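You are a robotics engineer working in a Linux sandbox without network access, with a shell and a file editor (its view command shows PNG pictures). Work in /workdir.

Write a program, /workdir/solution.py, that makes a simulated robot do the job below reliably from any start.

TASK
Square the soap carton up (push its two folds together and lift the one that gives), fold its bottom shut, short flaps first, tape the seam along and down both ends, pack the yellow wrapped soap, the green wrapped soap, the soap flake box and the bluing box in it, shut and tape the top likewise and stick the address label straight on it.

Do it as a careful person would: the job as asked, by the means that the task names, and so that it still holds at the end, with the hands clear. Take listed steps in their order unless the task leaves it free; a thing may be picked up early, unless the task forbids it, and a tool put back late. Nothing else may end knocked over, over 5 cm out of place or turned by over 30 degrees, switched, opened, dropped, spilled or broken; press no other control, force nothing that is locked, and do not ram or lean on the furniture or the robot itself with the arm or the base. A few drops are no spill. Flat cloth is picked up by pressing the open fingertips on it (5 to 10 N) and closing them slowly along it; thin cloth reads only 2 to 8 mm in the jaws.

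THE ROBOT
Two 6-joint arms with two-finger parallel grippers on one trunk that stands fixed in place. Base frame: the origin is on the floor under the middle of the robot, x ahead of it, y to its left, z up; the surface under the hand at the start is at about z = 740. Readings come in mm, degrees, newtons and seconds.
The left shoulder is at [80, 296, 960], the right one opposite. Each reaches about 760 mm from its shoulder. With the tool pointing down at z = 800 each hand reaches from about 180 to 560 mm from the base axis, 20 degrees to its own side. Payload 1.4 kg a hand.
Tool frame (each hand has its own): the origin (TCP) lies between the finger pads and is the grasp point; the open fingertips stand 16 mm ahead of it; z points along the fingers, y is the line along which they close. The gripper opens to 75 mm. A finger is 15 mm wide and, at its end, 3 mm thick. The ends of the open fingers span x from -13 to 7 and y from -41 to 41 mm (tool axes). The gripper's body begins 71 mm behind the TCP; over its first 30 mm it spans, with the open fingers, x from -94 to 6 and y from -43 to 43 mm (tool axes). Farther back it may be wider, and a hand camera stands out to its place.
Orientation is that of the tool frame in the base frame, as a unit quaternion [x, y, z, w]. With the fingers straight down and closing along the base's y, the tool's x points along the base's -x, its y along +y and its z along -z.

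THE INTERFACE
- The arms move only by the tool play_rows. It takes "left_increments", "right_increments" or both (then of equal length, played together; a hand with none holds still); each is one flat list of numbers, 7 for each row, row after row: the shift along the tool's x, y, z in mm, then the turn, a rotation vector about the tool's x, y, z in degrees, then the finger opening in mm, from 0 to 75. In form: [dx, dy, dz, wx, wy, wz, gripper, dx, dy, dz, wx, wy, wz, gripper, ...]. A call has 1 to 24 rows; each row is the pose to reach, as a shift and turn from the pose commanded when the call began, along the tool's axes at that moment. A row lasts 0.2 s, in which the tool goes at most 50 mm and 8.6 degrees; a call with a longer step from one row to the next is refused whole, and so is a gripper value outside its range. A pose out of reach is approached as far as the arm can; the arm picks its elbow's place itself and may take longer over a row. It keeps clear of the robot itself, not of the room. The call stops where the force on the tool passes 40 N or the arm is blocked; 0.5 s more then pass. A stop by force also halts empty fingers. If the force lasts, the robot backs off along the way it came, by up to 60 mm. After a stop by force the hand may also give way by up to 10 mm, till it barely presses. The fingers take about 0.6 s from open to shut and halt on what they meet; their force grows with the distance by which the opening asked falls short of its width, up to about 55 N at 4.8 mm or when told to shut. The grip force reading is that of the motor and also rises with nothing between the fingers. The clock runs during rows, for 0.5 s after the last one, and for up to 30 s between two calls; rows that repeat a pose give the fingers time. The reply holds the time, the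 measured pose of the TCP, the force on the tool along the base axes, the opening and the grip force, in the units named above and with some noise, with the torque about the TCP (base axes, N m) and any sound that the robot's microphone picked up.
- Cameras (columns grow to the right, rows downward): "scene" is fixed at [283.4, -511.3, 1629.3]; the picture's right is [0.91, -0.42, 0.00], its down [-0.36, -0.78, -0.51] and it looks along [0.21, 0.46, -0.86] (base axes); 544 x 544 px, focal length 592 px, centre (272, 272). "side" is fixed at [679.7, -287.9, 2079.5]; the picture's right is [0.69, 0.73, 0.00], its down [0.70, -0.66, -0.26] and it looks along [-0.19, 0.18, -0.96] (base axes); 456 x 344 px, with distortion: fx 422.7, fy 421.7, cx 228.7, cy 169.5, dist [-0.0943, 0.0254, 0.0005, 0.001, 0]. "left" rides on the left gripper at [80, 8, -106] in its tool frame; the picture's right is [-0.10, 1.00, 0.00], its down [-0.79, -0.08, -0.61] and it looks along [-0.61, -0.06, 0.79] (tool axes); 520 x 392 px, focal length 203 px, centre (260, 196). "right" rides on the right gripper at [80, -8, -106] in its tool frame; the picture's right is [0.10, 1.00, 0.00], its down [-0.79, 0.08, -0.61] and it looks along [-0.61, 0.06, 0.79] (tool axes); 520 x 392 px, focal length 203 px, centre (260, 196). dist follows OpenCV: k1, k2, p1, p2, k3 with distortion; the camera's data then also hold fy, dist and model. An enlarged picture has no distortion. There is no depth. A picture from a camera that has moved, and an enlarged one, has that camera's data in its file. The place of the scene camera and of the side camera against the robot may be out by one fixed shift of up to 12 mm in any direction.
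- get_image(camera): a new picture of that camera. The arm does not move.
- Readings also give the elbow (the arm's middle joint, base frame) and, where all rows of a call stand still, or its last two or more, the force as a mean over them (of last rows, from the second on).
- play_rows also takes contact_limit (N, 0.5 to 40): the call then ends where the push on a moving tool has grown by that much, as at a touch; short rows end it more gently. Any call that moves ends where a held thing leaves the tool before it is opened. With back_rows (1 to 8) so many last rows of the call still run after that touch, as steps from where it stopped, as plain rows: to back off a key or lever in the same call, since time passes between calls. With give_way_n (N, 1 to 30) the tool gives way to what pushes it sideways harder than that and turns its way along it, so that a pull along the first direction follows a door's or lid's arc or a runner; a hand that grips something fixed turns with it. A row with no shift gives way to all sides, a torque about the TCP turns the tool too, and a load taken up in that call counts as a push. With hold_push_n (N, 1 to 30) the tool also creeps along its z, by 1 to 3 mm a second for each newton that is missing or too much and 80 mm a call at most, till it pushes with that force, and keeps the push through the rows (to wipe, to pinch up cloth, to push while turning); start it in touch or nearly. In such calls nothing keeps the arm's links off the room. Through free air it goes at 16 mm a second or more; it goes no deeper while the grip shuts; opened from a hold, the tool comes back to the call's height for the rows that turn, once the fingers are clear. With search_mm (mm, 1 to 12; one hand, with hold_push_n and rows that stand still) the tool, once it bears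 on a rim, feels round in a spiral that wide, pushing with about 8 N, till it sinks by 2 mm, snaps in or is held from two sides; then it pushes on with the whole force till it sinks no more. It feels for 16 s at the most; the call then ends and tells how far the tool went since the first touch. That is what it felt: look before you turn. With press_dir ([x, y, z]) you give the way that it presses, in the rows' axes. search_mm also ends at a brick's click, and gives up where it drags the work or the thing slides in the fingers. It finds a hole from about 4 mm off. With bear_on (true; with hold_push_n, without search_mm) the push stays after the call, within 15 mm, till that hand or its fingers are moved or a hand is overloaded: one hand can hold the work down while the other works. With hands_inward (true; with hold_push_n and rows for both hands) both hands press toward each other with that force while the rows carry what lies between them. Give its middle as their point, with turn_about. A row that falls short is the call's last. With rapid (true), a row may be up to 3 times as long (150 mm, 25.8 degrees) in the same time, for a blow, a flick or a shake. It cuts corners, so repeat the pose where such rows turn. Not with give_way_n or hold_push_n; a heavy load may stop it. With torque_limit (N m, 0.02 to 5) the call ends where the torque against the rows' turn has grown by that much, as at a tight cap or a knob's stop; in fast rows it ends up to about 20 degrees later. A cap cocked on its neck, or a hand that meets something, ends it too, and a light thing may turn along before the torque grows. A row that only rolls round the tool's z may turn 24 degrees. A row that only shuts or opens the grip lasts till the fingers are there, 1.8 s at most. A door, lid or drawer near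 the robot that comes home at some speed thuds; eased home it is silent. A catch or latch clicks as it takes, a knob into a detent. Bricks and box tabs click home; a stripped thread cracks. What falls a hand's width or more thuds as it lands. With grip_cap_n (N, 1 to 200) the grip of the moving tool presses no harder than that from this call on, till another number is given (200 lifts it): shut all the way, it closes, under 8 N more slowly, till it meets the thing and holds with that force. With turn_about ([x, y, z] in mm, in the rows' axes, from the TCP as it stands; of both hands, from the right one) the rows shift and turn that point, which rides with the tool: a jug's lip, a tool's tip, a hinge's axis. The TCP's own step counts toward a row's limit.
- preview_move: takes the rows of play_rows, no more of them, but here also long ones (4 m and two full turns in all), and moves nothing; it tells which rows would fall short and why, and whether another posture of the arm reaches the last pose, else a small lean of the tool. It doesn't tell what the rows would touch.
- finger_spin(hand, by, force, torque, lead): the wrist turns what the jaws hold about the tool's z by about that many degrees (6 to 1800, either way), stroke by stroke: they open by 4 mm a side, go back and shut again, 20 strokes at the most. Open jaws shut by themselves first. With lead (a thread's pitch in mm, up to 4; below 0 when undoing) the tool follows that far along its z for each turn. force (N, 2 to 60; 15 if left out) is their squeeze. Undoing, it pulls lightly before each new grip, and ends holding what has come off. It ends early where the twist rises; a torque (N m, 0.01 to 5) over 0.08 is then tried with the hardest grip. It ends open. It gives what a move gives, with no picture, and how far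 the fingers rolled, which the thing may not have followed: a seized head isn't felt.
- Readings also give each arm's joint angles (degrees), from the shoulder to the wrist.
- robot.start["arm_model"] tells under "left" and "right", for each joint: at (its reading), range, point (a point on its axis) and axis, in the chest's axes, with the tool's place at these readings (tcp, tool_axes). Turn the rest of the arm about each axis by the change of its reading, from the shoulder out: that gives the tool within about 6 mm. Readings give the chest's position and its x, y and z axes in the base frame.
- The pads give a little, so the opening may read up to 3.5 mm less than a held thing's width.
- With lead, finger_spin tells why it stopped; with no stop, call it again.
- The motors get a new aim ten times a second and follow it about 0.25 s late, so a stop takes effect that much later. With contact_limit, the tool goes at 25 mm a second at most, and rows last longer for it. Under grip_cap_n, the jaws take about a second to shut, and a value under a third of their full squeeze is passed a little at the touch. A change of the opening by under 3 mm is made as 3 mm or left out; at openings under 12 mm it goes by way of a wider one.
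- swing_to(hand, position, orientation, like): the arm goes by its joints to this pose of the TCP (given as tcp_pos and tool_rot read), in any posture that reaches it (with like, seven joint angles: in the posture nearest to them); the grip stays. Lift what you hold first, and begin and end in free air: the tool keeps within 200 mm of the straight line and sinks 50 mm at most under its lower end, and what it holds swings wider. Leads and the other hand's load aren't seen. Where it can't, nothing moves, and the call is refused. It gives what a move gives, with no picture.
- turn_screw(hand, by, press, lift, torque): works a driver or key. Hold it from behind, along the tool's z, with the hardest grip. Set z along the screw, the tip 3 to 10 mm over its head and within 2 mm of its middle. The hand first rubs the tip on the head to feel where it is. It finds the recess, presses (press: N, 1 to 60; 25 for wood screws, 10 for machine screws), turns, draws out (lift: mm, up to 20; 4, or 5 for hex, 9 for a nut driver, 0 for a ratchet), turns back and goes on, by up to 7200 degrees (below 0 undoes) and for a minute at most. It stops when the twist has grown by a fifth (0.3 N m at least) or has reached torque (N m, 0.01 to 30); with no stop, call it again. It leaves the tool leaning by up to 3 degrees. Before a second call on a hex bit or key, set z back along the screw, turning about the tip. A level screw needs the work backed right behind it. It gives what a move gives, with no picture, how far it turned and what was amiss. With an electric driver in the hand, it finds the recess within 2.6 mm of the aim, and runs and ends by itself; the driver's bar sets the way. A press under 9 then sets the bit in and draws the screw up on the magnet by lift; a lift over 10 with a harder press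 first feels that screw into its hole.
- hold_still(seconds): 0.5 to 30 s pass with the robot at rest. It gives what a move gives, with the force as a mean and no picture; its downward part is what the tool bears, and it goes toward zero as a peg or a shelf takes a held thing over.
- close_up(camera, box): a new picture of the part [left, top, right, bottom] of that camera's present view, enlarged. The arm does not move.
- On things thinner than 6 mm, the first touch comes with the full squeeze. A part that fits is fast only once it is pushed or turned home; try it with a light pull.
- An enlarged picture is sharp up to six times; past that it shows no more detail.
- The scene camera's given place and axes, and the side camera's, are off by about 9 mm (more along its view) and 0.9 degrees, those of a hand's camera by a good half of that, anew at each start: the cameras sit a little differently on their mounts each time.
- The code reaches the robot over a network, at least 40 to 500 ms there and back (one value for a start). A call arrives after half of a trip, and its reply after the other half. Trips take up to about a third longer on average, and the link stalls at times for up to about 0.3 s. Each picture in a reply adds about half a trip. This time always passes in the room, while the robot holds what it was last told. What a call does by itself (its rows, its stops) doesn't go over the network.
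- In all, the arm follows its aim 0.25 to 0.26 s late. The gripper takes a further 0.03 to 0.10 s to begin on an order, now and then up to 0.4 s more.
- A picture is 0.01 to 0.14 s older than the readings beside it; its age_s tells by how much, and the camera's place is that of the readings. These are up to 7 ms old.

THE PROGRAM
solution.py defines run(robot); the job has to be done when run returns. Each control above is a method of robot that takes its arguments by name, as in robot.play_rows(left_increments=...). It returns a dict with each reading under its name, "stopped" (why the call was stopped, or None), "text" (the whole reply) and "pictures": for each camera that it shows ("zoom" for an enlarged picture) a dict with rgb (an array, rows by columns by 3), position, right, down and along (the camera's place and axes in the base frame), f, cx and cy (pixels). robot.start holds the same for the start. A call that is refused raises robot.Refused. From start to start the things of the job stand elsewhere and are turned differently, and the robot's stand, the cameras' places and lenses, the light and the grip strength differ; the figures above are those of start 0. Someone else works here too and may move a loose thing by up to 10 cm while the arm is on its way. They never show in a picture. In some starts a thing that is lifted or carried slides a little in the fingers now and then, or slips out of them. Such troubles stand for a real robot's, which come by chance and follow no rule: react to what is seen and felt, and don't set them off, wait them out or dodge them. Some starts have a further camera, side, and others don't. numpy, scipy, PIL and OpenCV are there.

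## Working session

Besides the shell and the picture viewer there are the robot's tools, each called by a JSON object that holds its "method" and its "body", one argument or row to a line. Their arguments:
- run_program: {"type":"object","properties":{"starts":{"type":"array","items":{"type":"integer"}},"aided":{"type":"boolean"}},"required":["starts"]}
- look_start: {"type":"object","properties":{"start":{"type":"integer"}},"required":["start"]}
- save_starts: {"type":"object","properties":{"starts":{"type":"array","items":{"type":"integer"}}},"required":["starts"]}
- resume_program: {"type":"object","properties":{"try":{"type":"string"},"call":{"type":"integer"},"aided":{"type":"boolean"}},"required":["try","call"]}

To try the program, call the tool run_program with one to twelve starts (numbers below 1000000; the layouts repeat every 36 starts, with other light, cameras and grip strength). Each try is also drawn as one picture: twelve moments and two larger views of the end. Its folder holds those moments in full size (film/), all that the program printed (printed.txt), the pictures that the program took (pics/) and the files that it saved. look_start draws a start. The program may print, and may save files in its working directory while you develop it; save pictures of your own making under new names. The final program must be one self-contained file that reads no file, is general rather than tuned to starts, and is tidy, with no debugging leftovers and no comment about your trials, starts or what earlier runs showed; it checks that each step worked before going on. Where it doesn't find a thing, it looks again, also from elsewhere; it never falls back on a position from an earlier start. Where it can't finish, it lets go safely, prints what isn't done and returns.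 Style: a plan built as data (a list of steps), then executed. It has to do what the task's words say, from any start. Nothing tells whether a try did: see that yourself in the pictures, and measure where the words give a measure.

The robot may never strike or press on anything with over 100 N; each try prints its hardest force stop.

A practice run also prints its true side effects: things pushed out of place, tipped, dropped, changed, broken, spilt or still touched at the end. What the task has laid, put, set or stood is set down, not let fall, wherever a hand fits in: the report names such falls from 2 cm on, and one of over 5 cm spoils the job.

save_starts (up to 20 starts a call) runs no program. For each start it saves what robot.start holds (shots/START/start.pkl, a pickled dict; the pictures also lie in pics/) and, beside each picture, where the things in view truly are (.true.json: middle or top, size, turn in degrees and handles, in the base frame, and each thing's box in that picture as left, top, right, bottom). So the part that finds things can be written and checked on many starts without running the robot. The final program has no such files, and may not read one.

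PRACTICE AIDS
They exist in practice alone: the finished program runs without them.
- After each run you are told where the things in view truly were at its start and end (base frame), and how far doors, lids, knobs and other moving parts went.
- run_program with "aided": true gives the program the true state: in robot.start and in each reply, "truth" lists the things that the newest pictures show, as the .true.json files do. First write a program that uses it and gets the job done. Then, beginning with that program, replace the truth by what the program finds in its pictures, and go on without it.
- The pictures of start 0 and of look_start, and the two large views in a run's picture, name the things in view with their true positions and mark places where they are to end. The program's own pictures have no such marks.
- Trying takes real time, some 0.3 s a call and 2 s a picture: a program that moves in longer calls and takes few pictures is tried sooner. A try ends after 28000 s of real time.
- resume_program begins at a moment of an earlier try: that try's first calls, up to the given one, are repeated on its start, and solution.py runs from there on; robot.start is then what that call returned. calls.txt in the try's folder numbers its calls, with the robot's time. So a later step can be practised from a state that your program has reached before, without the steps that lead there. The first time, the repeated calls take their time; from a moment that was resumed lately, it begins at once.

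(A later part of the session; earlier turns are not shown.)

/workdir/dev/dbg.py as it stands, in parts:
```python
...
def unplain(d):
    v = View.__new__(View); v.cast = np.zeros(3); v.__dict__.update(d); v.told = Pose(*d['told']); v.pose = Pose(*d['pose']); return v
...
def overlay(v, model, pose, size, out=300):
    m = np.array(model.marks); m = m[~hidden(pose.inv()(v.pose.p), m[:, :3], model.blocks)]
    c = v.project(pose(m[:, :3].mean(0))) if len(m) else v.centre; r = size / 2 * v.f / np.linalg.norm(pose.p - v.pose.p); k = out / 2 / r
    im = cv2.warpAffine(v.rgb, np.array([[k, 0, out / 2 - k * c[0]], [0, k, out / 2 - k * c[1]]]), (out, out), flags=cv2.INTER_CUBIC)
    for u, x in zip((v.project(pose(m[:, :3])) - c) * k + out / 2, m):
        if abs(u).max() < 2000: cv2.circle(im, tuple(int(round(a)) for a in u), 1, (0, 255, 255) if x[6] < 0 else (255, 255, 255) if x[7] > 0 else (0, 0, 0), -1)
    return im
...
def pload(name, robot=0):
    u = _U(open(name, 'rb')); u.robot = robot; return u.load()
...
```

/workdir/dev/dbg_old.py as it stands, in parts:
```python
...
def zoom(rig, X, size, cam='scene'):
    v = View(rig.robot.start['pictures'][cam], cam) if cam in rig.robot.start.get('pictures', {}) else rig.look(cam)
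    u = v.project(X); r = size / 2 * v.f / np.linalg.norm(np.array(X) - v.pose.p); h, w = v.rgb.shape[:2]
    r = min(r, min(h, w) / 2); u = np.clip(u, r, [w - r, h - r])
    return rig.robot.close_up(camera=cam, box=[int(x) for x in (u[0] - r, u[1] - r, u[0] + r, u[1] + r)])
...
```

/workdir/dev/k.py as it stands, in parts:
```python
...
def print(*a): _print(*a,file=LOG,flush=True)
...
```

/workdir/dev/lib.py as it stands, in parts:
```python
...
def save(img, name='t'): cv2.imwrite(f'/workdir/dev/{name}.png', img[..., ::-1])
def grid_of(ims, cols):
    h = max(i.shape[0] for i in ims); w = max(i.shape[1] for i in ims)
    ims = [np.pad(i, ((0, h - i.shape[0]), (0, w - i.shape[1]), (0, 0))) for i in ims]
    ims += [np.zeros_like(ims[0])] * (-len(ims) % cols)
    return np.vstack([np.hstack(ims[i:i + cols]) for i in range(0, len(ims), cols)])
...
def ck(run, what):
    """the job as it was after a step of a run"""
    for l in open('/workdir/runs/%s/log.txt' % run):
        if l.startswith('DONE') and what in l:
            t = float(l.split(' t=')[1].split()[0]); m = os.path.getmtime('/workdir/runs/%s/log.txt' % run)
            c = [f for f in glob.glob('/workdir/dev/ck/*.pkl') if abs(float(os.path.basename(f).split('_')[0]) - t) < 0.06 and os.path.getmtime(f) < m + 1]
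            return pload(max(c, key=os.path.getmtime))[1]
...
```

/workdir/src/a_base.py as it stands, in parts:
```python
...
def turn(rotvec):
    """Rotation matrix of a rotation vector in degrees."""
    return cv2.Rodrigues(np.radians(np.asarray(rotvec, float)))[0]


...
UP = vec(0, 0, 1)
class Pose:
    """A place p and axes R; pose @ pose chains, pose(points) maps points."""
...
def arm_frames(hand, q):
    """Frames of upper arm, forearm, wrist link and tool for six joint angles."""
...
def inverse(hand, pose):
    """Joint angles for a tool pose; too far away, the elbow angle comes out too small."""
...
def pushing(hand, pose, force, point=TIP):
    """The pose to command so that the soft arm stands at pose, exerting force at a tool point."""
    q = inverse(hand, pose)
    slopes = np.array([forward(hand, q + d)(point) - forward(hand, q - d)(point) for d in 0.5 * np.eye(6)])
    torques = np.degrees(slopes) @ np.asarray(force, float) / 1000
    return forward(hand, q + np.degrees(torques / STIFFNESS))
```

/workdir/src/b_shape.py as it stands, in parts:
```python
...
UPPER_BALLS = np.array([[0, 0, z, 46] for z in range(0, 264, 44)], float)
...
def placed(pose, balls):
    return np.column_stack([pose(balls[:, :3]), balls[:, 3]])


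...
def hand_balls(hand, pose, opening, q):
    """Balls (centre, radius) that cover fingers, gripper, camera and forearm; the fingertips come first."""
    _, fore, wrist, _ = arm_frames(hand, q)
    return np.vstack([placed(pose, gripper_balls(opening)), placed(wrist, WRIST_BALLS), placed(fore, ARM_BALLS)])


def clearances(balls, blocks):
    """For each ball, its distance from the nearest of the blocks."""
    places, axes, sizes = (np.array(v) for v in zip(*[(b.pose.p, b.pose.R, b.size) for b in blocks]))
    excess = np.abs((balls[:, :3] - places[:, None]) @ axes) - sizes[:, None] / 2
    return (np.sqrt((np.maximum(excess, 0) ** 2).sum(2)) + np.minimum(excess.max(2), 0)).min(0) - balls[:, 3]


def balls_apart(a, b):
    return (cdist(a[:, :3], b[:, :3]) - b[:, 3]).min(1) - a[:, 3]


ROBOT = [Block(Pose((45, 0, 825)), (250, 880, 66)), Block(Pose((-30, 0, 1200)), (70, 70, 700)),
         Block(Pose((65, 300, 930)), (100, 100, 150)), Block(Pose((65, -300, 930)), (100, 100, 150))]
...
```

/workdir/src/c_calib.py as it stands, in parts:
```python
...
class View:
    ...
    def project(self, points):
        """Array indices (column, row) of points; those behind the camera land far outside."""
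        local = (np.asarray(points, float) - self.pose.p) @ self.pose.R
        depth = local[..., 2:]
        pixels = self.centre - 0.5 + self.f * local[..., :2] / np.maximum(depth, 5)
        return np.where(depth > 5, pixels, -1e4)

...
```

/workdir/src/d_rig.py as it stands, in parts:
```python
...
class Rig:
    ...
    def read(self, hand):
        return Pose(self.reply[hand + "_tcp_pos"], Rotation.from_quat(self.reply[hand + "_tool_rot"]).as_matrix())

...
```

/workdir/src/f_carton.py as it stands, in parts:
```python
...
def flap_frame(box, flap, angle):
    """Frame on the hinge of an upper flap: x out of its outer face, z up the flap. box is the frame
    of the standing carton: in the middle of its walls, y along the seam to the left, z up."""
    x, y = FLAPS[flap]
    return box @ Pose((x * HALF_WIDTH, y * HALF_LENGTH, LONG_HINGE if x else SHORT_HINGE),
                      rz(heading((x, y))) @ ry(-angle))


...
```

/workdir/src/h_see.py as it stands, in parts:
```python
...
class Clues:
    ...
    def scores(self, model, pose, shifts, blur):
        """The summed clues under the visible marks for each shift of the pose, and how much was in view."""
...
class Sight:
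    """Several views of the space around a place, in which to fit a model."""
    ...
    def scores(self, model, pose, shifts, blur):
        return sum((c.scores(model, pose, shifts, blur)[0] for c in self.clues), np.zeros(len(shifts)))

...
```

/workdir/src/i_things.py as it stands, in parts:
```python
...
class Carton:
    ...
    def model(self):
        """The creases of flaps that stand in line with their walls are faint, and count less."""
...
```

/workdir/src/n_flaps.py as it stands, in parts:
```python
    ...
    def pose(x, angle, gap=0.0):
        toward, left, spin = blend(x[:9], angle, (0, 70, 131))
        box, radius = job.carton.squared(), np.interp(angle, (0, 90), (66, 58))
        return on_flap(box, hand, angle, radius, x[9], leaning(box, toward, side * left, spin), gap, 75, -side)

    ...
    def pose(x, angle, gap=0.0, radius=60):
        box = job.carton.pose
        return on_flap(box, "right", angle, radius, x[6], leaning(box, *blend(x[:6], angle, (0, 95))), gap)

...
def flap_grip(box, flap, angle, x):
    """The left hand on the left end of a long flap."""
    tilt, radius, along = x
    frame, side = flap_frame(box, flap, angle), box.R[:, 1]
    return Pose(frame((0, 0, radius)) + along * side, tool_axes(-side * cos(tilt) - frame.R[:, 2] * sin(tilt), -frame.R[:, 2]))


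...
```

{"method": "resume_program", "body": {
  "try": "063_start0",
  "call": 438,
  "aided": true
}}

```text
start 0: the program ran to its end; ended at 1375 s after 213 calls; force stops 0; side effects: none; picture: runs/064_start0/film.png
truly, at the start (base frame, mm): soap carton middle [400.0, -65.0, 742.0], turned -90.0 degrees; wrapped soap middle [345.0, 318.0, 759.0], turned -5.0 degrees; soap carton inside top [355.0, -65.0, 828.0], turned -90.0 degrees; wrapped soap middle [252.0, 228.0, 759.0], turned -19.0 degrees; soap flake box middle [425.0, 140.0, 759.0], turned 0.0 degrees; bluing box middle [449.0, 272.0, 756.0], turned -96.0 degrees; address label middle [545.0, 195.0, 815.0], turned -90.0 degrees; soap carton left bottom flap middle [310.0, -30.0, 749.0], turned to 0.0 degrees (shut 90.0, open 0.0); soap carton front bottom flap middle [306.0, -65.0, 742.0], turned to 0.0 degrees (shut 90.0, open 0.0); soap carton left wall middle [400.0, -30.0, 749.0], turned to 2.0 degrees (shut 90.0, open 0.0); soap carton left top flap middle [490.0, -30.0, 749.0], turned to 0.0 degrees (shut 90.0, open 0.0); soap carton back bottom flap middle [306.0, -235.0, 752.0], turned to 0.0 degrees (shut 90.0, open 0.0); soap carton front top flap middle [494.0, -65.0, 742.0], turned to 0.0 degrees (shut 90.0, open 0.0); soap carton back wall middle [400.0, -235.0, 752.0], turned to 178.0 degrees (shut 90.0, open 0.0); soap carton right bottom flap middle [310.0, -270.0, 745.0], turned to -0.0 degrees (shut 90.0, open 0.0); label feeder middle [571.0, 195.0, 777.0], turned -90.0 degrees
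truly, at the end (base frame, mm): soap carton middle [488.0, -127.0, 792.0], turned -58.0 degrees; wrapped soap middle [459.0, -172.0, 765.0], turned 120.0 degrees; soap carton inside top [414.0, -173.0, 748.0], turned -58.0 degrees; wrapped soap middle [391.0, -204.0, 765.0], turned 123.0 degrees; soap flake box middle [454.0, -166.0, 803.0], turned 121.0 degrees; bluing box middle [390.0, -203.0, 800.0], turned -57.0 degrees; address label middle [545.0, 195.0, 815.0], turned -90.0 degrees; soap carton back wall middle [341.0, -219.0, 792.0], turned to 90.3 degrees (shut 90.0, open 0.0); soap carton back top flap middle [377.0, -196.0, 843.0], turned to 90.1 degrees (shut 90.0, open 0.0); soap carton right top flap middle [456.0, -240.0, 839.0], turned to 89.9 degrees (shut 90.0, open 0.0); red tape gun middle [415.0, -496.0, 769.0], turned 31.0 degrees; soap carton back bottom flap middle [377.0, -196.0, 742.0], turned to 90.0 degrees (shut 90.0, open 0.0); soap carton right wall middle [478.0, -277.0, 792.0], turned to 89.7 degrees (shut 90.0, open 0.0); soap carton left top flap middle [372.0, -105.0, 828.0], turned to 104.4 degrees (shut 90.0, open 0.0); soap carton front top flap middle [451.0, -150.0, 843.0], turned to 90.2 degrees (shut 90.0, open 0.0); soap carton left wall middle [350.0, -69.0, 792.0], turned to 89.7 degrees (shut 90.0, open 0.0)
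truly, parts that move: soap carton left bottom flap turns from 90 (shut) to 0 (open) degrees: 0 at the start, 0 to 172 on the way, 97.8 at the end; soap carton front bottom flap turns from 90 (shut) to 0 (open) degrees: 0 at the start, -0.3 to 90.6 on the way, 90 at the end; soap carton left wall turns from 90 (shut) to 0 (open) degrees: 2 at the start, 2 to 135 on the way, 89.7 at the end; soap carton left top flap turns from 90 (shut) to 0 (open) degrees: 0 at the start, 0 to 172 on the way, 104.4 at the end; soap carton back bottom flap turns from 90 (shut) to 0 (open) degrees: 0 at the start, 0 to 90.6 on the way, 90 at the end; soap carton front top flap turns from 90 (shut) to 0 (open) degrees: 0 at the start, 0 to 90.3 on the way, 90.2 at the end; soap carton back wall turns from 90 (shut) to 0 (open) degrees: 178 at the start, 45 to 178 on the way, 90.3 at the end; soap carton right bottom flap turns from 90 (shut) to 0 (open) degrees: -0 at the start, -0 to 172 on the way, 89.7 at the end
fold the top's far long flap: stopped: left hand out of reach, approached as far as the arm can: row 10
tape the top: the tape does not run the whole way
tape the top: the tape does not run the whole way
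dev: stopped
```

```bash
cd /workdir; cat runs/064_start0/log.txt | cut -c1-250
```

```text
RESTORED pack the bluing box /workdir/dev/ck/960.50_323_396.pkl
--- 14 fold the top's short flaps
  crease left [  0.   25.    0.    0.   15.    0.    5.4  -0.8   0.2 -37.3] 0.4
  keep [-10.  -12.  -90.   -6.7 -27.  -75.7 -10.2] 1.2
  v0965_carton m=0.24 slr [ 415.8 -175.5  792.2] 34.1 moved 2 0.9   err [-0.4 -1.9  0.2] 0.8 TRUE [ 416.1 -173.6  792. ] yaw 33.3 top [  0   0 100] walls 88.2 {'bt': 1, 'lb': 98, 'rb': 90}
  131 l t=973 p [316.8 -96.5 815.6] err [  7.7 -14.5   9.2] [-3.7 -2.   0.1] F [-5.6  5.7  3.6] op 74.7 room 15
  131 r t=973 p [ 479.7 -294.3  908.1] err [-0.4 -1.3 -4. ] [-0.   0.3  0. ] F [ 3.7 -2.2 -0.4] op 0.0 room 10
    131 TRUE [ 418.4 -177.3  792. ] yaw 33.3 top [  0   0 100] walls 88.2 {'bb': 90, 'bt': 1, 'fb': 90, 'lb': 98, 'lt': 141, 'rt': 2}
  keep48 l t=978 p [ 321.1 -102.4  817.2] err [-0.5 -0.4 -1.8] [-0.1 -0.1  0. ] F [-2.   3.   0.2] op 8.1 room 18
  keep48 r t=978 p [ 475.5 -277.6  892.4] err [ 26.5 -26.6   3.5] [-4.7 -7.3 -1.4] F [ 3.7 -5.6  4.7] op 0.0 room 9
    keep48 TRUE [ 419.2 -178.1  792.2] yaw 32.5 top [  0   0 100] walls 88.2 {'bb': 90, 'bt': 1, 'lb': 98, 'lt': 172, 'rt': 25}
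  keep98 l t=983 p [ 321.1 -102.5  817.2] err [-0.5 -0.5 -1.8] [-0.1  0.   0. ] F [-0.9  2.5 -0.2] op 8.1 room 18
  keep98 r t=983 p [ 462.  -254.4  853.9] err [ 17.9 -11.9  16.8] [-0.7 -4.7 -1.6] F [-1.7 -3.6  6.3] op 0.0 room 15
    keep98 TRUE [ 419.2 -178.1  792. ] yaw 32.5 top [  0   0 100] walls 88.2 {'bt': 1, 'lb': 98, 'lt': 172, 'rb': 90, 'rt': 98}
   kept at -0.3 -3.5
  kept l t=986 p [ 321.2 -102.6  817.2] err [-0.4 -0.6 -1.8] [-0.1  0.   0. ] F [-1.8  2.3 -0.3] op 8.1 room 18
  kept r t=986 p [ 465.5 -259.2  851.8] err [ 0.3 17.3 24.6] [ 4.1 -0.3 -0.5] F [-0.1  2.7  6.5] op 0.0 room 10
    kept TRUE [ 419.2 -178.3  792.2] yaw 32.5 top [  0   0 100] walls 88.2 {'bt': 1, 'lb': 98, 'lt': 172, 'rb': 90, 'rt': 100}
  pinched l t=986 p [ 321.2 -102.6  817.2] err [-0.4 -0.6 -1.8] [-0.1  0.   0. ] F [-1.8  2.3 -0.3] op 8.1 room 18
  pinched r t=986 p [ 465.5 -259.2  851.8] err [ 0.3 17.3 24.6] [ 4.1 -0.3 -0.5] F [-0.1  2.7  6.5] op 0.0 room 10
    pinched TRUE [ 419.2 -178.3  792.2] yaw 32.5 top [  0   0 100] walls 88.2 {'bt': 1, 'lb': 98, 'lt': 172, 'rb': 90, 'rt': 100}
  v0998_carton m=0.23 slr [ 420.8 -178.2  792.2] 33.3 moved 6 0.7  {'left': 118, 'right': 98} err [1.4 0.1 0.2] 0.9 TRUE [ 419.3 -178.4  792. ] yaw 32.5 top [  0   0 100] walls 88.2 {'bb': 90, 'bt': 1, 'fb': 90, 'lt': 105, 'rb': 90, 'rt': 100}
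DONE 14 fold the top's short flaps call 461 t=1003.6 real 755 cpu 7
--- 15 fold the top's far long flap
  grip far [21.9 56.2 97.3] 3.6
  v1007_carton m=0.27 slr [ 421.5 -178.2  792.2] 33.1 moved 1 0.3  {'far': 2} err [2.3 0.1 0.2] 0.6 TRUE [ 419.2 -178.3  792. ] yaw 32.5 top [  0   0 100] walls 88.2 {'bb': 90, 'bt': 1, 'lt': 105, 'rb': 90, 'rt': 100}
  35 l t=1018 p [413.4 -65.9 884.5] err [  9.1 -12.6  27.5] [-5.2 -3.7  0. ] F [1.9 0.9 5.3] op 2.6 room 38
  35 r t=1018 p [ 465.2 -259.6  851.7] err [ 0.  16.9 24.5] [ 4.5 -0.  -0.8] F [-2.7  4.3  5.2] op 0.0 room 10
    35 TRUE [ 418.7 -178.6  792. ] yaw 32.5 top [  0   0 100] walls 88.1 {'bb': 90, 'ft': 34, 'lt': 105, 'rb': 90, 'rt': 100}
STOP ["left hand out of reach, approached as far as the arm can: row 10 (row 10: the arm would meet the robot's body; short by 4.0 mm and 4.0 degrees)"]
TROUBLE fold the top's far long flap stopped: left hand out of reach, approached as far as the arm can: row 10 [('fold_long_flap', 2092), ('go', 627), ('follow', 609)]
   l t=1022 p [396.9 -76.7 862.9] err [0. 0. 0.] [0. 0. 0.] F [-0.3  5.7  9.1] op 3.3 room 11
   r t=1022 p [ 465.2 -259.9  851.2] err [ 0.  16.6 24. ] [ 4.5  0.1 -1. ] F [-2.4  3.8  4.7] op 0.0 room 10
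STOP ["left hand out of reach, approached as far as the arm can: row 1 (row 1: the arm would meet the robot's body; short by 8.0 mm and 1.0 degrees)"]
   weak 0.16
  v1036_carton m=0.16 slr [ 429.5 -175.2  792.2] 28.8 moved 9 4.3   err [ 0.9 -0.3  0.2] 0.2 TRUE [ 428.6 -175.   792. ] yaw 28.6 top [  0   0 100] walls 88.1 {'bb': 90, 'ft': 18, 'lt': 105, 'rb': 90, 'rt': 77}
  grip far [22.3 55.9 97.4] 4.7
   weak 0.21
  v1046_carton m=0.21 slr [ 431.8 -179.8  792.2] 29.1 moved 5 0.3  {'far': 19} err [ 3.1 -4.9  0.2] 0.5 TRUE [ 428.6 -174.9  792. ] yaw 28.6 top [  0   0 100] walls 88.1 {'bb': 90, 'fb': 90, 'ft': 18, 'lb': 98, 'lt': 105, 'rt': 77}
  35 l t=1060 p [434.  -64.6 895.4] err [ 12.2 -10.1  39.9] [-8.6 -0.7  1.7] F [ 1.4  4.9 12.8] op 3.7 room 41
  35 r t=1060 p [ 255.1 -356.7  950.6] err [ 0.1 -1.7 -1.4] [-0.8 -0.6 -0.1] F [ 1.5 -1.  -0.6] op 0.0 room 13
    35 TRUE [ 429.3 -176.5  794.4] yaw 28.6 top [ -2  -1 100] walls 87.6 {'bb': 90, 'fb': 90, 'ft': 26, 'lb': 98, 'lt': 105, 'rt': 79}
  72 l t=1068 p [410.5 -79.2 857.1] err [ 3.3 -9.4 29.8] [-5.3 -3.1 -0.4] F [-0.3  2.3  5.3] op 2.6 room 12
  72 r t=1068 p [ 254.9 -356.3  950.7] err [-0.1 -1.3 -1.3] [-0.8 -0.5 -0.1] F [ 0.7 -0.9  0. ] op 0.0 room 13
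    72 TRUE [ 428.  -178.9  792. ] yaw 28.6 top [  0   0 100] walls 87.7 {'bb': 90, 'bt': -1, 'fb': 90, 'ft': 74, 'lb': 98, 'lt': 105, 'rt': 88}
  released l t=1074 p [374.4 -20.3 900. ] err [ 0.1  0.6 -2.4] [ 0.1  0.2 -0.1] F [ 2.5 -2.6 -1.4] op 24.4 room 22
  released r t=1074 p [ 254.9 -356.2  950.7] err [-0.1 -1.2 -1.3] [-0.8 -0.5 -0.1] F [ 0.7 -0.2 -0.3] op 0.0 room 13
    released TRUE [ 429.  -179.5  792. ] yaw 28.6 top [  0   0 100] walls 87.7 {'bb': 90, 'bt': -1, 'fb': 90, 'ft': 40, 'lb': 98, 'lt': 105, 'rt': 84}
  v1073_carton m=0.24 slr [ 429.5 -178.2  792.2] 28.4 moved 3 0.7  {'far': 42} err [0.5 1.3 0.2] -0.3 TRUE [ 429.  -179.5  792. ] yaw 28.6 top [  0   0 100] walls 87.7 {'bb': 90, 'bt': -1, 'fb': 90, 'ft': 40, 'lb': 98, 'lt': 105, 'rt': 84}
DONE 15 fold the top's far long flap call 502 t=1078.7 real 852 cpu 20
--- 16 fold the top's near long flap
  grip near [ 13.2  61.4 102. ] 6.8
  v1083_carton m=0.23 slr [ 431.  -183.2  792.2] 30.1 moved 5 1.8  {'near': -1} err [ 2.  -3.7  0.2] 1.5 TRUE [ 429.  -179.5  792. ] yaw 28.6 top [  0   0 100] walls 87.7 {'bb': 90, 'bt': -1, 'fb': 90, 'ft': 40, 'lb': 98, 'lt': 105, 'rt': 84}
  35 l t=1095 p [ 332.2 -120.   892.1] err [ 7.6 -9.1 29.7] [-4.3 -5.5 -1. ] F [-2.7  1.6  4.9] op 2.6 room 32
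  35 r t=1095 p [ 254.8 -356.2  950.8] err [-0.2 -1.2 -1.2] [-0.6 -0.5  0. ] F [ 0.8 -0.7 -0.3] op 0.0 room 13
    35 TRUE [ 428.3 -178.7  792. ] yaw 29.1 top [  0   0 100] walls 89.8 {'bb': 90, 'bt': 32, 'fb': 90, 'ft': 33, 'lb': 98, 'lt': 105, 'rt': 86}
  72 l t=1102 p [ 354.1 -108.1  858.6] err [ 4.8 -4.7 24. ] [-3.4 -4.4 -0.6] F [-1.3  0.4  4.3] op 2.6 room 10
  72 r t=1102 p [ 254.8 -356.2  950.9] err [-0.2 -1.2 -1.1] [-0.6 -0.5  0. ] F [-0.3 -0.7 -0.8] op 0.0 room 13
    72 TRUE [ 428.3 -178.7  792. ] yaw 29.1 top [  0   0 100] walls 89.8 {'bb': 90, 'bt': 74, 'fb': 90, 'ft': 33, 'lb': 98, 'lt': 105, 'rt': 89}
  released l t=1108 p [315.5 -46.9 894.7] err [-0.6  0.6 -3.5] [0.6 0.4 0.2] F [ 0.6 -2.3 -2. ] op 24.8 room 18
  released r t=1108 p [ 254.8 -356.1  950.9] err [-0.2 -1.1 -1.1] [-0.6 -0.6 -0.1] F [ 0.3  0.  -0.1] op 0.0 room 13
    released TRUE [ 428.9 -177.7  792. ] yaw 29.1 top [  0   0 100] walls 89.8 {'bb': 90, 'bt': 40, 'fb': 90, 'ft': 33, 'lb': 98, 'lt': 105, 'rt': 87}
  v1108_carton m=0.29 slr [ 431.  -179.5  792.2] 29.8 moved 4 0.3  {'near': 39} err [ 2.1 -1.8  0.2] 0.7 TRUE [ 428.9 -177.7  792. ] yaw 29.1 top [  0   0 100] walls 89.8 {'bb': 90, 'bt': 40, 'fb': 90, 'ft': 33, 'lb': 98, 'lt': 105, 'rt': 87}
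DONE 16 fold the top's near long flap call 522 t=1113.9 real 895 cpu 25
--- 17 tape the top
  v1119_carton m=0.23 slr [ 431.  -181.8  792.2] 29.8 moved 2 0.0   err [ 2.1 -4.1  0.2] 0.7 TRUE [ 428.9 -177.7  792. ] yaw 29.1 top [  0   0 100] walls 89.8 {'bb': 90, 'bt': 40, 'fb': 90, 'ft': 33, 'lb': 98, 'lt': 105, 'rt': 87}
  pressed l t=1128 p [ 385.9 -102.6  859.2] err [ 37.  -47.   65.4] [-11.9  -9.9  -0.4] F [-1.4  1.2 15.1] op 54.4 room 56
  pressed r t=1128 p [ 254.8 -355.9  951. ] err [-0.2 -0.9 -1. ] [-0.6 -0.6 -0.1] F [ 0.3 -0.4 -0.4] op 0.0 room 13
  v1127_carton m=0.31 slr [ 431.8 -179.5  792.2] 28.8 moved 2 1.0   err [ 1.8 -2.5  0.2] -0.3 TRUE [ 429.9 -177.   792. ] yaw 29.1 top [  0   0 100] walls 89.8 {'bb': 90, 'bt': 90, 'fb': 90, 'ft': 90, 'lb': 98, 'lt': 105, 'rt': 90}
  far hold [119.1  58.1  50.2 -49.5] 6.3
  v1138_thing m=0.92 sr [ 454.5 -468.9  769. ] moved 4 0.4 red tape gun err [0.5 0.5 0. ] -0.2 tilt 0
  gun ready t=1163 [   1.5 -166.1  -46.8] op 21.8 rrrrrrrrrs gun err [ 4.5 -3.2  0.6] TRUE [ 430.3 -177.   792. ] yaw 29.1
  gun wall t=1167 [   0.1 -132.6  -55.2] op 21.8 r 
  gun over t=1172 [ -6.2 -87.8  10.8] op 21.8 rsrr 
  gun down t=1176 [  -2.6 -100.     9.6] op 21.8 rsrrr 
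  gun mid t=1178 [ -0.8 -22.6   9.2] op 21.8 rsrrrr gun err [ 3.6 -3.8 -2.3] TRUE [ 430.3 -177.   792. ] yaw 29.1
  gun end t=1192 [  0.7 108.5  12.2] op 21.8 rsrrrrrrr 
  gun drop t=1195 [ -2.5 155.8  -4.6] op 21.8 rsrrrrrrrr 
  gun off t=1197 [ -0.  142.1 -16.1] op 21.8 rsrrrrrrrr 
  gun wall2 t=1199 [ -2.9 129.7  -8.3] op 21.8 rsrrrrrrrr 
  gun bottom t=1201 [ -1.6 130.9 -57.6] op 21.8 rsrrrrrrrrrsr gun err [ 4.9 -7.8  2.8] TRUE [ 430.3 -177.1  792. ] yaw 29.1
  gun cut t=1211 [ 2.7 59.7 68.4] op 21.8 rsrrrrrrrrrsrs gun err [ 2.9 -5.8  1.7] TRUE [ 425.9 -171.   792. ] yaw 32.0
   weak 0.19
  v1235_carton m=0.19 slr [ 427.5 -173.   792.2] 32.8 moved 8 4.0   err [ 1.4 -2.   0.2] 0.8 TRUE [ 426.1 -171.   792. ] yaw 32.0 top [  0   0 100] walls 89.7 {'bb': 90, 'bt': 90, 'ft': 90, 'lt': 104, 'rt': 90}
  tape s [ 45  41  39  34  28  23  27  27  46  44 -99 -99] l [ 23  12  18  24  31  33  28  16 -99 -99  62  61] r [ 35  29  15  16  20  13  13  15 -99 -99 -99 -99]
TROUBLE tape the top the tape does not run the whole way [('tape', 2359)]
   l t=1236 p [ 345.3   66.2 1083.9] err [ 0.3  1.2 -1.1] [-0.   0.3  0.2] F [ 2.3 -0.5  1.2] op 0.0 room 29
   r t=1236 p [ 255.  -355.   951.1] err [-0.  -0.  -0.9] [-0.5  0.1  0. ] F [ 1.5 -1.7  0.8] op 51.8 room 14
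   weak 0.21
  v1246_carton m=0.21 slr [ 427.5 -173.   792.2] 32.8 moved 0 0.0   err [ 1.4 -2.   0.2] 0.8 TRUE [ 426.1 -171.   792. ] yaw 32.0 top [  0   0 100] walls 89.7 {'bb': 90, 'bt': 90, 'ft': 90, 'lt': 104, 'rt': 90}
   weak 0.20
  v1253_carton m=0.20 slr [ 427.5 -173.   792.2] 32.5 moved 0 0.3   err [ 1.6 -2.   0.2] 0.5 TRUE [ 425.9 -171.   792. ] yaw 32.0 top [  0   0 100] walls 89.7 {'bb': 90, 'bt': 90, 'fb': 90, 'ft': 90, 'lb': 98, 'lt': 104, 'rt': 90}
  pressed l t=1263 p [366.1 -78.5 859.7] err [ 24.6 -29.6  64.4] [-8.2 -6.8 -0.4] F [-2.7  3.5 21. ] op 55.1 room 58
  pressed r t=1263 p [ 255.9 -355.9  951.2] err [ 0.9 -0.9 -0.8] [-0.1  0.   0.2] F [-1.   2.3  0.1] op 51.8 room 12
   weak 0.18
  v1262_carton m=0.18 slr [ 428.2 -173.   792.2] 32.5 moved 1 0.0   err [ 2.3 -1.6  0.2] 0.5 TRUE [ 426.  -171.4  792. ] yaw 32.0 top [  0   0 100] walls 89.7 {'bb': 90, 'bt': 90, 'fb': 90, 'ft': 90, 'lb': 98, 'lt': 104, 'rt': 90}
  far hold [ 63.4  39.5  42.9 -59.5] 0.0
  v1274_thing m=0.91 sr [ 456.7 -468.9  769. ] moved 2 0.4 red tape gun err [0.6 0.7 0. ] -0.5 tilt 0
  gun ready t=1297 [  -0.3 -165.7  -46.2] op 21.8 rsrrrrrrrrrsrs gun err [ 3.9 -3.4  0.1] TRUE [ 426.3 -171.4  792. ] yaw 32.0
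  gun wall t=1302 [   0.1 -133.5  -54.3] op 21.8 r 
  gun over t=1306 [ -6.  -88.6  11.2] op 21.8 rsrr 
  gun down t=1310 [  -2.6 -102.    10.1] op 21.8 rsrr 
  gun mid t=1312 [ -2.  -22.4   9.6] op 21.8 rsrrr gun err [ 2.7 -3.4 -2. ] TRUE [ 426.3 -171.7  792. ] yaw 32.0
  gun end t=1326 [  2.6 109.2  12.7] op 21.8 rsrrrrrrr 
  gun drop t=1329 [ -1.9 153.2  -5. ] op 21.8 rsrrrrrrrr 
  gun off t=1330 [ -0.2 141.  -14.9] op 21.8 rsrrrrrrrr 
  gun wall2 t=1332 [ -3.  129.1  -8.6] op 21.8 rsrrrrrrrr 
  gun bottom t=1335 [ -0.5 129.8 -56.2] op 21.8 rsrrrrrrrrrsr gun err [ 4.2 -7.6  2.7] TRUE [ 426.5 -171.5  792. ] yaw 32.0
  gun cut t=1345 [-0.1 57.4 64.7] op 21.8 rsrrrrrrrrrsrs gun err [ 2.2 -6.8 -0.2] TRUE [ 426.6 -171.5  792. ] yaw 32.5
   weak 0.17
  v1368_carton m=0.17 slr [ 427.5 -173.8  792.2] 32.8 moved 1 0.3   err [ 1.1 -2.   0.2] 0.4 TRUE [ 426.4 -171.8  792. ] yaw 32.5 top [  0   0 100] walls 89.7 {'bb': 90, 'bt': 90, 'ft': 90, 'lt': 104, 'rt': 90}
  tape s [ 45  38  40  36  29  26  26  27  45  42 -99 -99] l [ 25  12  19  24  29  33  27  15 -99 -99  65  67] r [ 31  25  12  17  16  13  13  15 -99 -99 -99 -99]
TROUBLE tape the top the tape does not run the whole way [('tape', 2359)]
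   l t=1368 p [ 344.8   65.8 1084.6] err [-0.2  0.8 -0.4] [ 0.   0.1 -0.1] F [ 2.7 -0.9  2. ] op 0.0 room 28
   r t=1368 p [ 255.5 -355.9  950.5] err [ 0.5 -0.9 -1.5] [-0.3  0.1  0. ] F [ 1.4 -1.5  0.6] op 51.8 room 13
```

View /workdir/runs/064_start0/film.png

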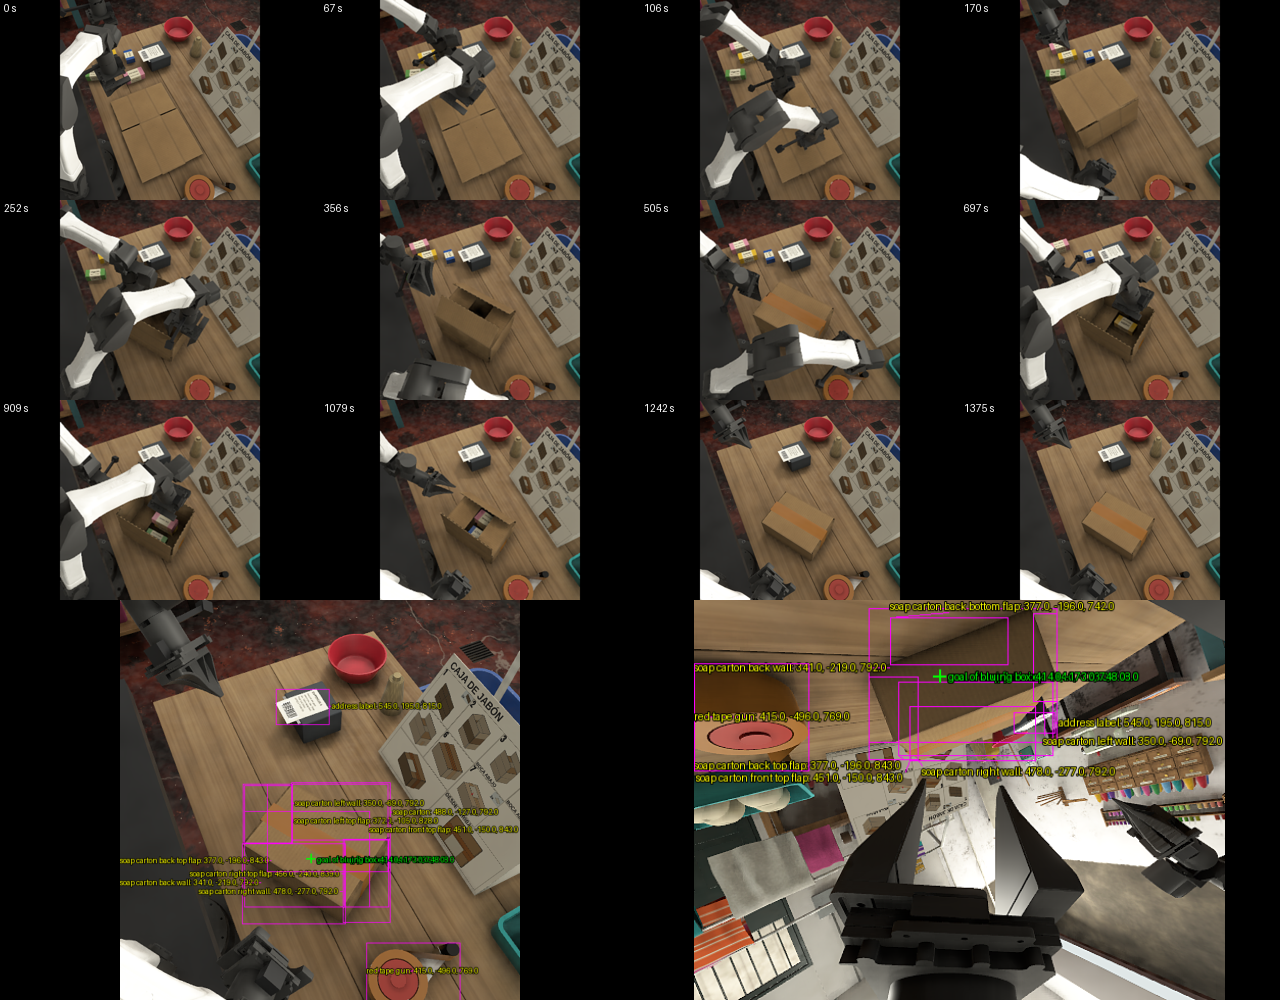

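```bash
cd /workdir; export OMP_NUM_THREADS=1 OPENBLAS_NUM_THREADS=1; for s in 0 1 2 3; do grep "  gun [a-z0-9]* t=" runs/063_start$s/log.txt | cut -c1-100 | sed 's/op 21.8//; s/gun err.*//' | tr -s ' ' | tr '\n' '|'; echo; done; cat > dev/t1.py <<'EOF'
exec(open('/workdir/dev/lib.py').read())
ims=[]
for f in sorted(glob.glob('runs/064_start0/v*_tape.pkl'))[:1]:
    d=pload(f)
    for v in d['views']:
        v=unplain(v); P=d['pose']
        c=v.project(P.p); r=190*v.f/np.linalg.norm(P.p-v.pose.p); k=500/2/r
        ims.append(cv2.warpAffine(v.rgb,np.array([[k,0,250-k*c[0]],[0,k,250-k*c[1]]]),(500,500),flags=cv2.INTER_CUBIC))
save(np.clip(grid_of(ims,3)*1.4,0,255).astype(np.uint8))
EOF
python3 dev/t1.py
```

```text
 gun ready t=416 [ 1.2 -168.1 -46.9] | gun wall t=420 [ 1. -136.3 -53.7] | gun over t=425 [ -7.7 -90.2 11.3] rrr | gun down t=429 [ -0.7 -107. 10.3] rrr | gun mid t=431 [ -1.2 -24. 9.8] rrrr | gun end t=444 [ 1. 108.8 12.8] rrrrrrr | gun drop t=447 [ -2.5 151.6 -6.9] rrrrrrr | gun off t=448 [ 1. 138.9 -13.5] rrrrrrr | gun wall2 t=450 [ -4.1 121.9 -7.4] rrrrrrrr | gun bottom t=453 [ -2.5 122.9 -56.3] rrrrrrrrr | gun tilted t=458 [ 1.2 133.5 -55.9] rrrrrrrrr | gun cut t=466 [ 5.2 56.7 70.8] rrrrrrrrrs |
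 gun ready t=439 [ 0.9 -166.7 -48.2] op 22.0 | gun wall t=443 [ 0.8 -134.7 -55. ] op 22.0 | gun over t=448 [ -8.2 -86.4 12.2] op 22.0 rrr | gun down t=452 [ -1.2 -102.4 9.6] op 22.0 rrr | gun mid t=454 [ -1.6 -22. 9.8] op 22.0 rrrr | gun end t=468 [ 3.1 110.6 13.1] op 22.0 rrrrrrr | gun drop t=472 [ -3.3 151.4 -7.1] op 22.0 rrrrrrr | gun off t=473 [ 0.3 140. -13.1] op 22.0 rrrrrrr | gun wall2 t=476 [ -7.6 123.8 -10.3] op 22.0 rrrrrrrr | gun bottom t=478 [ -4.8 123.5 -57.8] op 22.0 rrrrrrrrr | gun tilted t=483 [ 0.2 137.2 -58.6] op 22.0 rrrrrrrrr | gun cut t=491 [-0.9 59.7 62.4] op 22.0 rrrrrrrrrs |
 gun ready t=391 [ 0.1 -166.3 -51.6] op 21.7 | gun wall t=395 [ 1. -133.5 -57. ] op 21.7 | gun over t=399 [ -7.5 -85. 11.1] op 21.7 rrr | gun down t=403 [ -0.1 -101.5 8.9] op 21.7 rrr | gun mid t=404 [ -0.3 -21.6 9.4] op 21.7 rrrr | gun end t=417 [ 2.6 111.1 14. ] op 21.7 rrrrrrr | gun drop t=420 [ -7.1 146.5 3.8] op 21.7 rrrrrrr | gun off t=421 [ -1. 140.6 -11. ] op 21.7 rrrrrrr | gun wall2 t=423 [ -9.8 125.3 -12. ] op 21.7 rrrrrrrr | gun bottom t=425 [ -4.5 126.4 -57.7] op 21.7 rrrrrrrrr | gun tilted t=430 [ 1.1 140.7 -59.1] op 21.7 rrrrrrrrr | gun cut t=437 [ 1.4 58.3 61.8] op 21.7 rrrrrrrrrs |
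 gun ready t=566 [ 0.7 -165.2 -49.2] | gun wall t=571 [ -1.2 -133.8 -56.2] | gun over t=575 [ -3.7 -91.7 13.9] rrr | gun down t=580 [ 0.9 -105. 11.3] rrr | gun mid t=582 [ 1.1 -23.2 12.7] rrrr | gun end t=596 [ 2.4 110.5 16.8] rrrrrrr | gun drop t=599 [ -7.6 149. -2.3] rrrrrrr | gun off t=601 [ 0.1 139.9 -9.9] rrrrrrr | gun wall2 t=603 [ -9.6 123.1 -9.6] rrrrrrrr | gun bottom t=606 [ -5.9 123.7 -55. ] rrrrrrrrr | gun tilted t=611 [ -0.4 138.4 -56.2] rrrrrrrrr | gun cut t=620 [-0.8 61.5 64.5] rrrrrrrrrs |
```

View /workdir/dev/t.png

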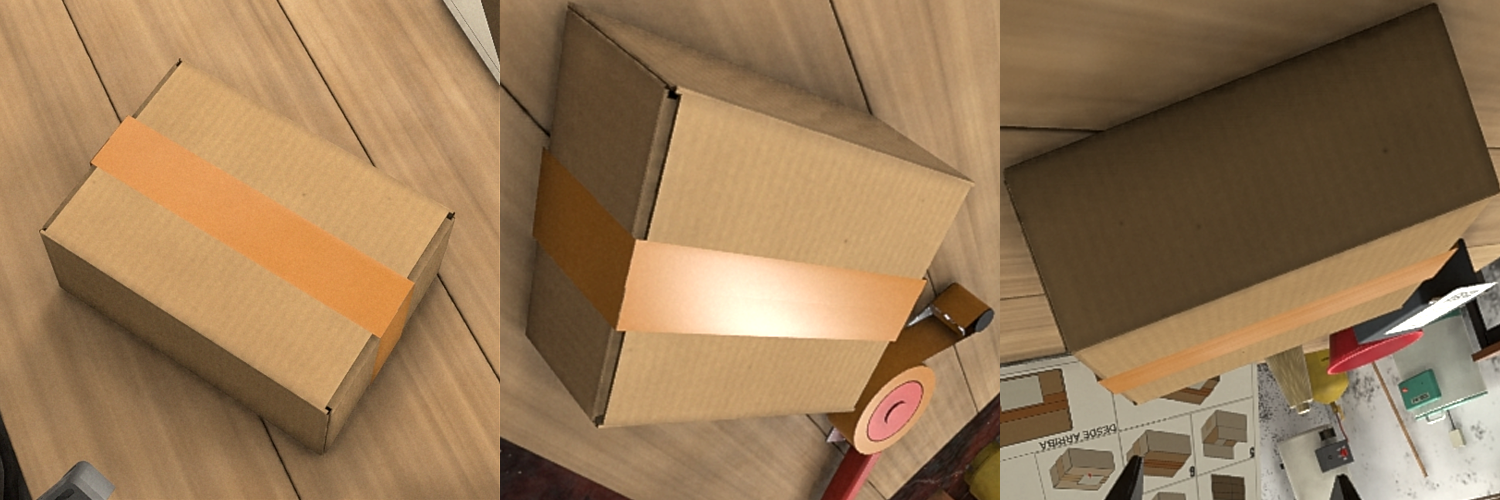

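```bash
cd /workdir; ls runs | head -12; ls runs/001*/pics runs/002*/pics 2>/dev/null | grep png | tr '\n' ' '; ls dev/*.png | head -30
```

```text
003_start6
004_start3
005_start0
006_start21
007_start0
007_start21
008_start0
008_start9
009_start0
010_start0
011_start0
012_start0
dev/m0.png
dev/m1.png
dev/m2.png
dev/t.png
dev/t2.png
```

```bash
cd /workdir; ls runs/003_start6/pics runs/004_start3/pics runs/005_start0/pics | grep -v json | tr '\n' ' '; python3 - <<'EOF'
import cv2,glob,numpy as np
fs=sorted(glob.glob('/workdir/runs/00[34]*/pics/*zoom.png'))[:6]
print(fs)
ims=[cv2.resize(cv2.imread(f),(544,544)) for f in fs]
while len(ims)%3: ims.append(ims[0]*0)
cv2.imwrite('/workdir/dev/t.png',np.vstack([np.hstack(ims[i:i+3]) for i in range(0,len(ims),3)]))
EOF
```

```text
runs/003_start6/pics: 000_left.png 000_right.png 000_scene.png 000_side.png 001_zoom.png 002_zoom.png 003_zoom.png 004_zoom.png 005_zoom.png 006_zoom.png 007_zoom.png  runs/004_start3/pics: 000_left.png 000_right.png 000_scene.png 000_side.png 001_zoom.png 002_zoom.png 003_zoom.png 004_zoom.png 005_zoom.png 006_zoom.png  runs/005_start0/pics: 000_left.png 000_right.png 000_scene.png 000_side.png 002_scene.png 003_left.png ['/workdir/runs/003_start6/pics/001_zoom.png', '/workdir/runs/003_start6/pics/002_zoom.png', '/workdir/runs/003_start6/pics/003_zoom.png', '/workdir/runs/003_start6/pics/004_zoom.png', '/workdir/runs/003_start6/pics/005_zoom.png', '/workdir/runs/003_start6/pics/006_zoom.png']
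```

View /workdir/dev/t.png

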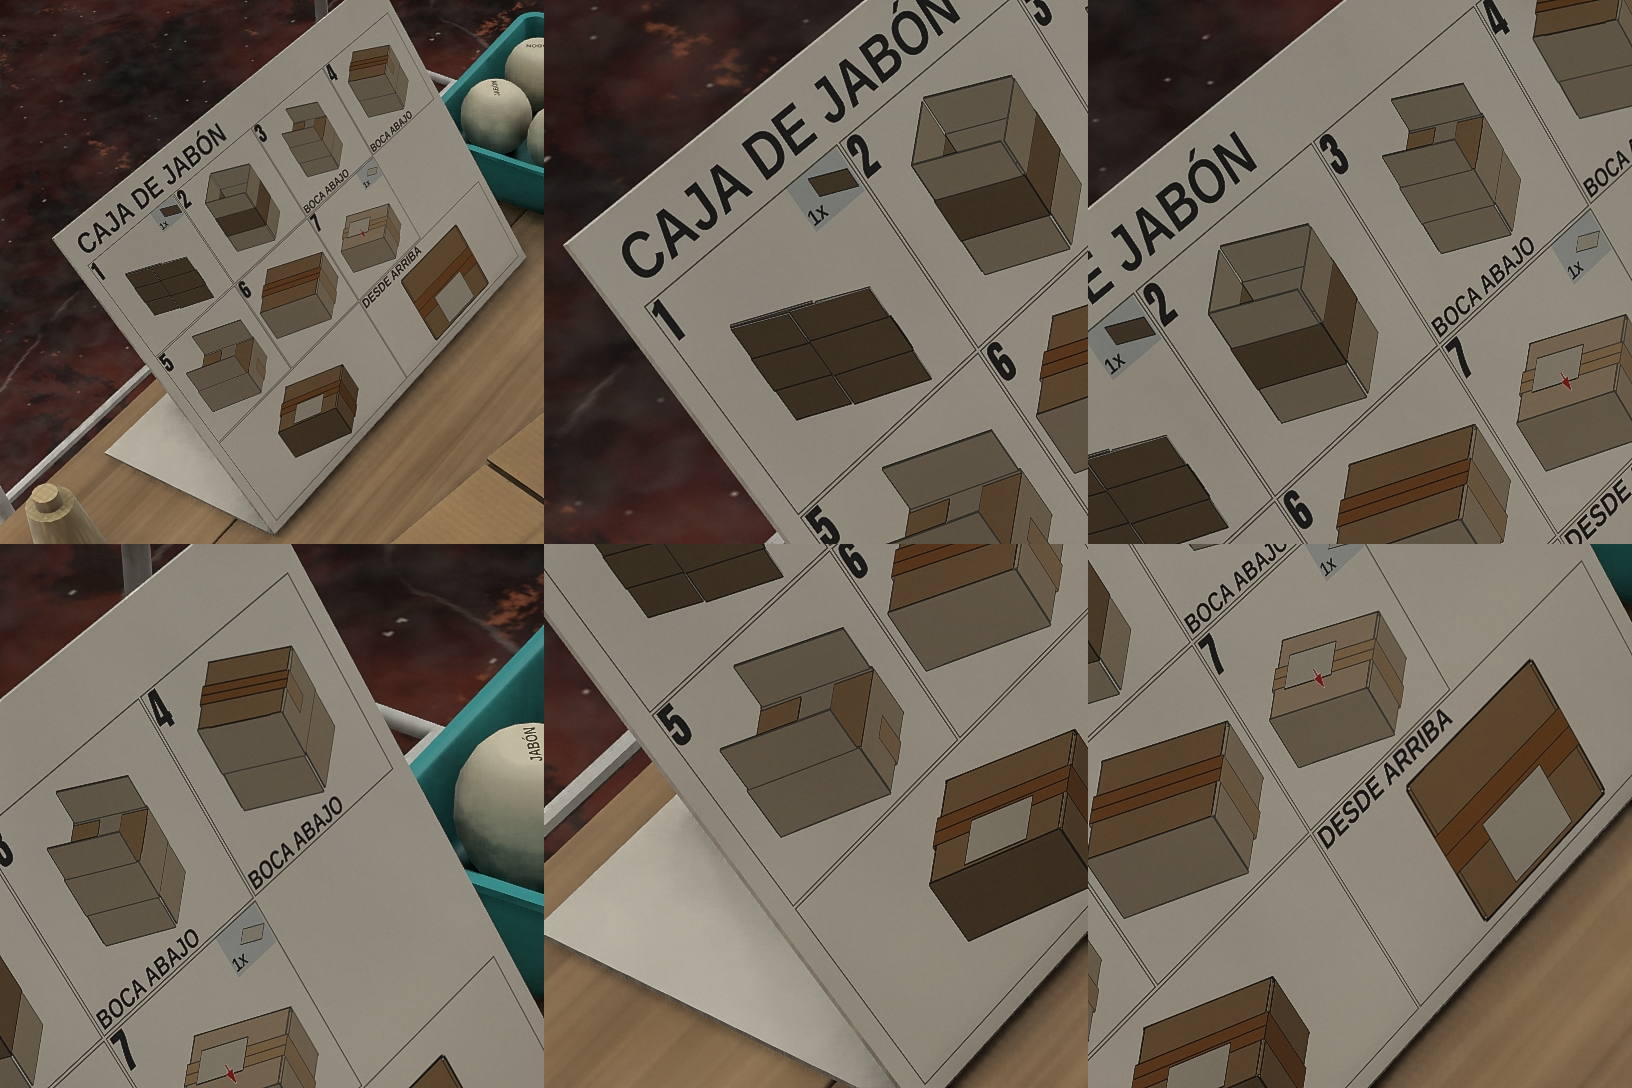

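```bash
cd /workdir; export OMP_NUM_THREADS=1 OPENBLAS_NUM_THREADS=1; cat > dev/t1.py <<'EOF'
exec(open('/workdir/dev/lib.py').read())
ims=[]
d=pload('runs/064_start0/v1368_carton.pkl'); V=[unplain(v) for v in d['views']]; c=d['seen']
save(grid_of([overlay(v,c.model(),c.pose,380,520) for v in V],3))
s=Sight(V,c.pose.p,266,d['obstacles']); m=c.model()
print([ (cl.view.camera, cl.scores(m,c.pose,np.zeros((1,3)),1.2)) for cl in s.clues], len(m.marks))
job=ck('064_start0',"top's short"); box=job.carton.pose
x=(21.9,56.2,97.3)
for a in (56,64,72):
    pose = pushing("left", flap_grip(box,'far', a, x), -3.5 * UP); P=Pose(pose.p, turn(-3 * flap_frame(box, 'far', 0).R[:, 1]) @ pose.R)
    q=inverse('left',P); B=hand_balls('left',P,3,q); print(a,q,P.p)
    for i,b in enumerate(ROBOT):
        cl=clearances(B,[b]); print('   ',i,round(cl.min()),cl.argmin()-len(B),B[cl.argmin()])
    print('  upper', balls_apart(B[:-5],placed(arm_frames('left',q)[0],UPPER_BALLS)).min())
EOF
python3 dev/t1.py
```

```text
[('left', (array([16.3]), np.float64(133.00004759777215))), ('right', (array([21.4]), np.float64(91.85672213806647))), ('scene', (array([38.7]), np.float64(149.07663054069678)))] 600
56 [ 58.3  38.7 131.3 -61.6 110.2 -55.8] [392.8 -64.7 842.8]
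    0 49 -9 [210.6  56.2 935.   38. ]
    1 138 -1 [ 157.3  142.5 1166.    48. ]
    2 150 -1 [ 157.3  142.5 1166.    48. ]
    3 220 -33 [287.  -90.9 875.1  14. ]
  upper 140.11479944423917
64 [ 59.9  43.8 130.7 -68.9 113.3 -63.9] [390.8 -67.9 836.9]
    0 26 -9 [203.2  52.5 912.4  38. ]
    1 132 -1 [ 161.5  124.5 1150.5   48. ]
    2 150 -1 [ 161.5  124.5 1150.5   48. ]
    3 214 -33 [281.6 -94.4 854.4  14. ]
  upper 141.59170906590788
72 [ 61.1  49.4 129.4 -76.3 115.6 -72.4] [389.6 -70.6 830.5]
    0 3 -9 [197.9  49.9 888.1  38. ]
    1 129 -1 [ 166.4  106.9 1131.8   48. ]
    2 150 -1 [ 166.4  106.9 1131.8   48. ]
    3 212 -33 [278.8 -96.2 832.8  14. ]
  upper 144.3906541660724
```

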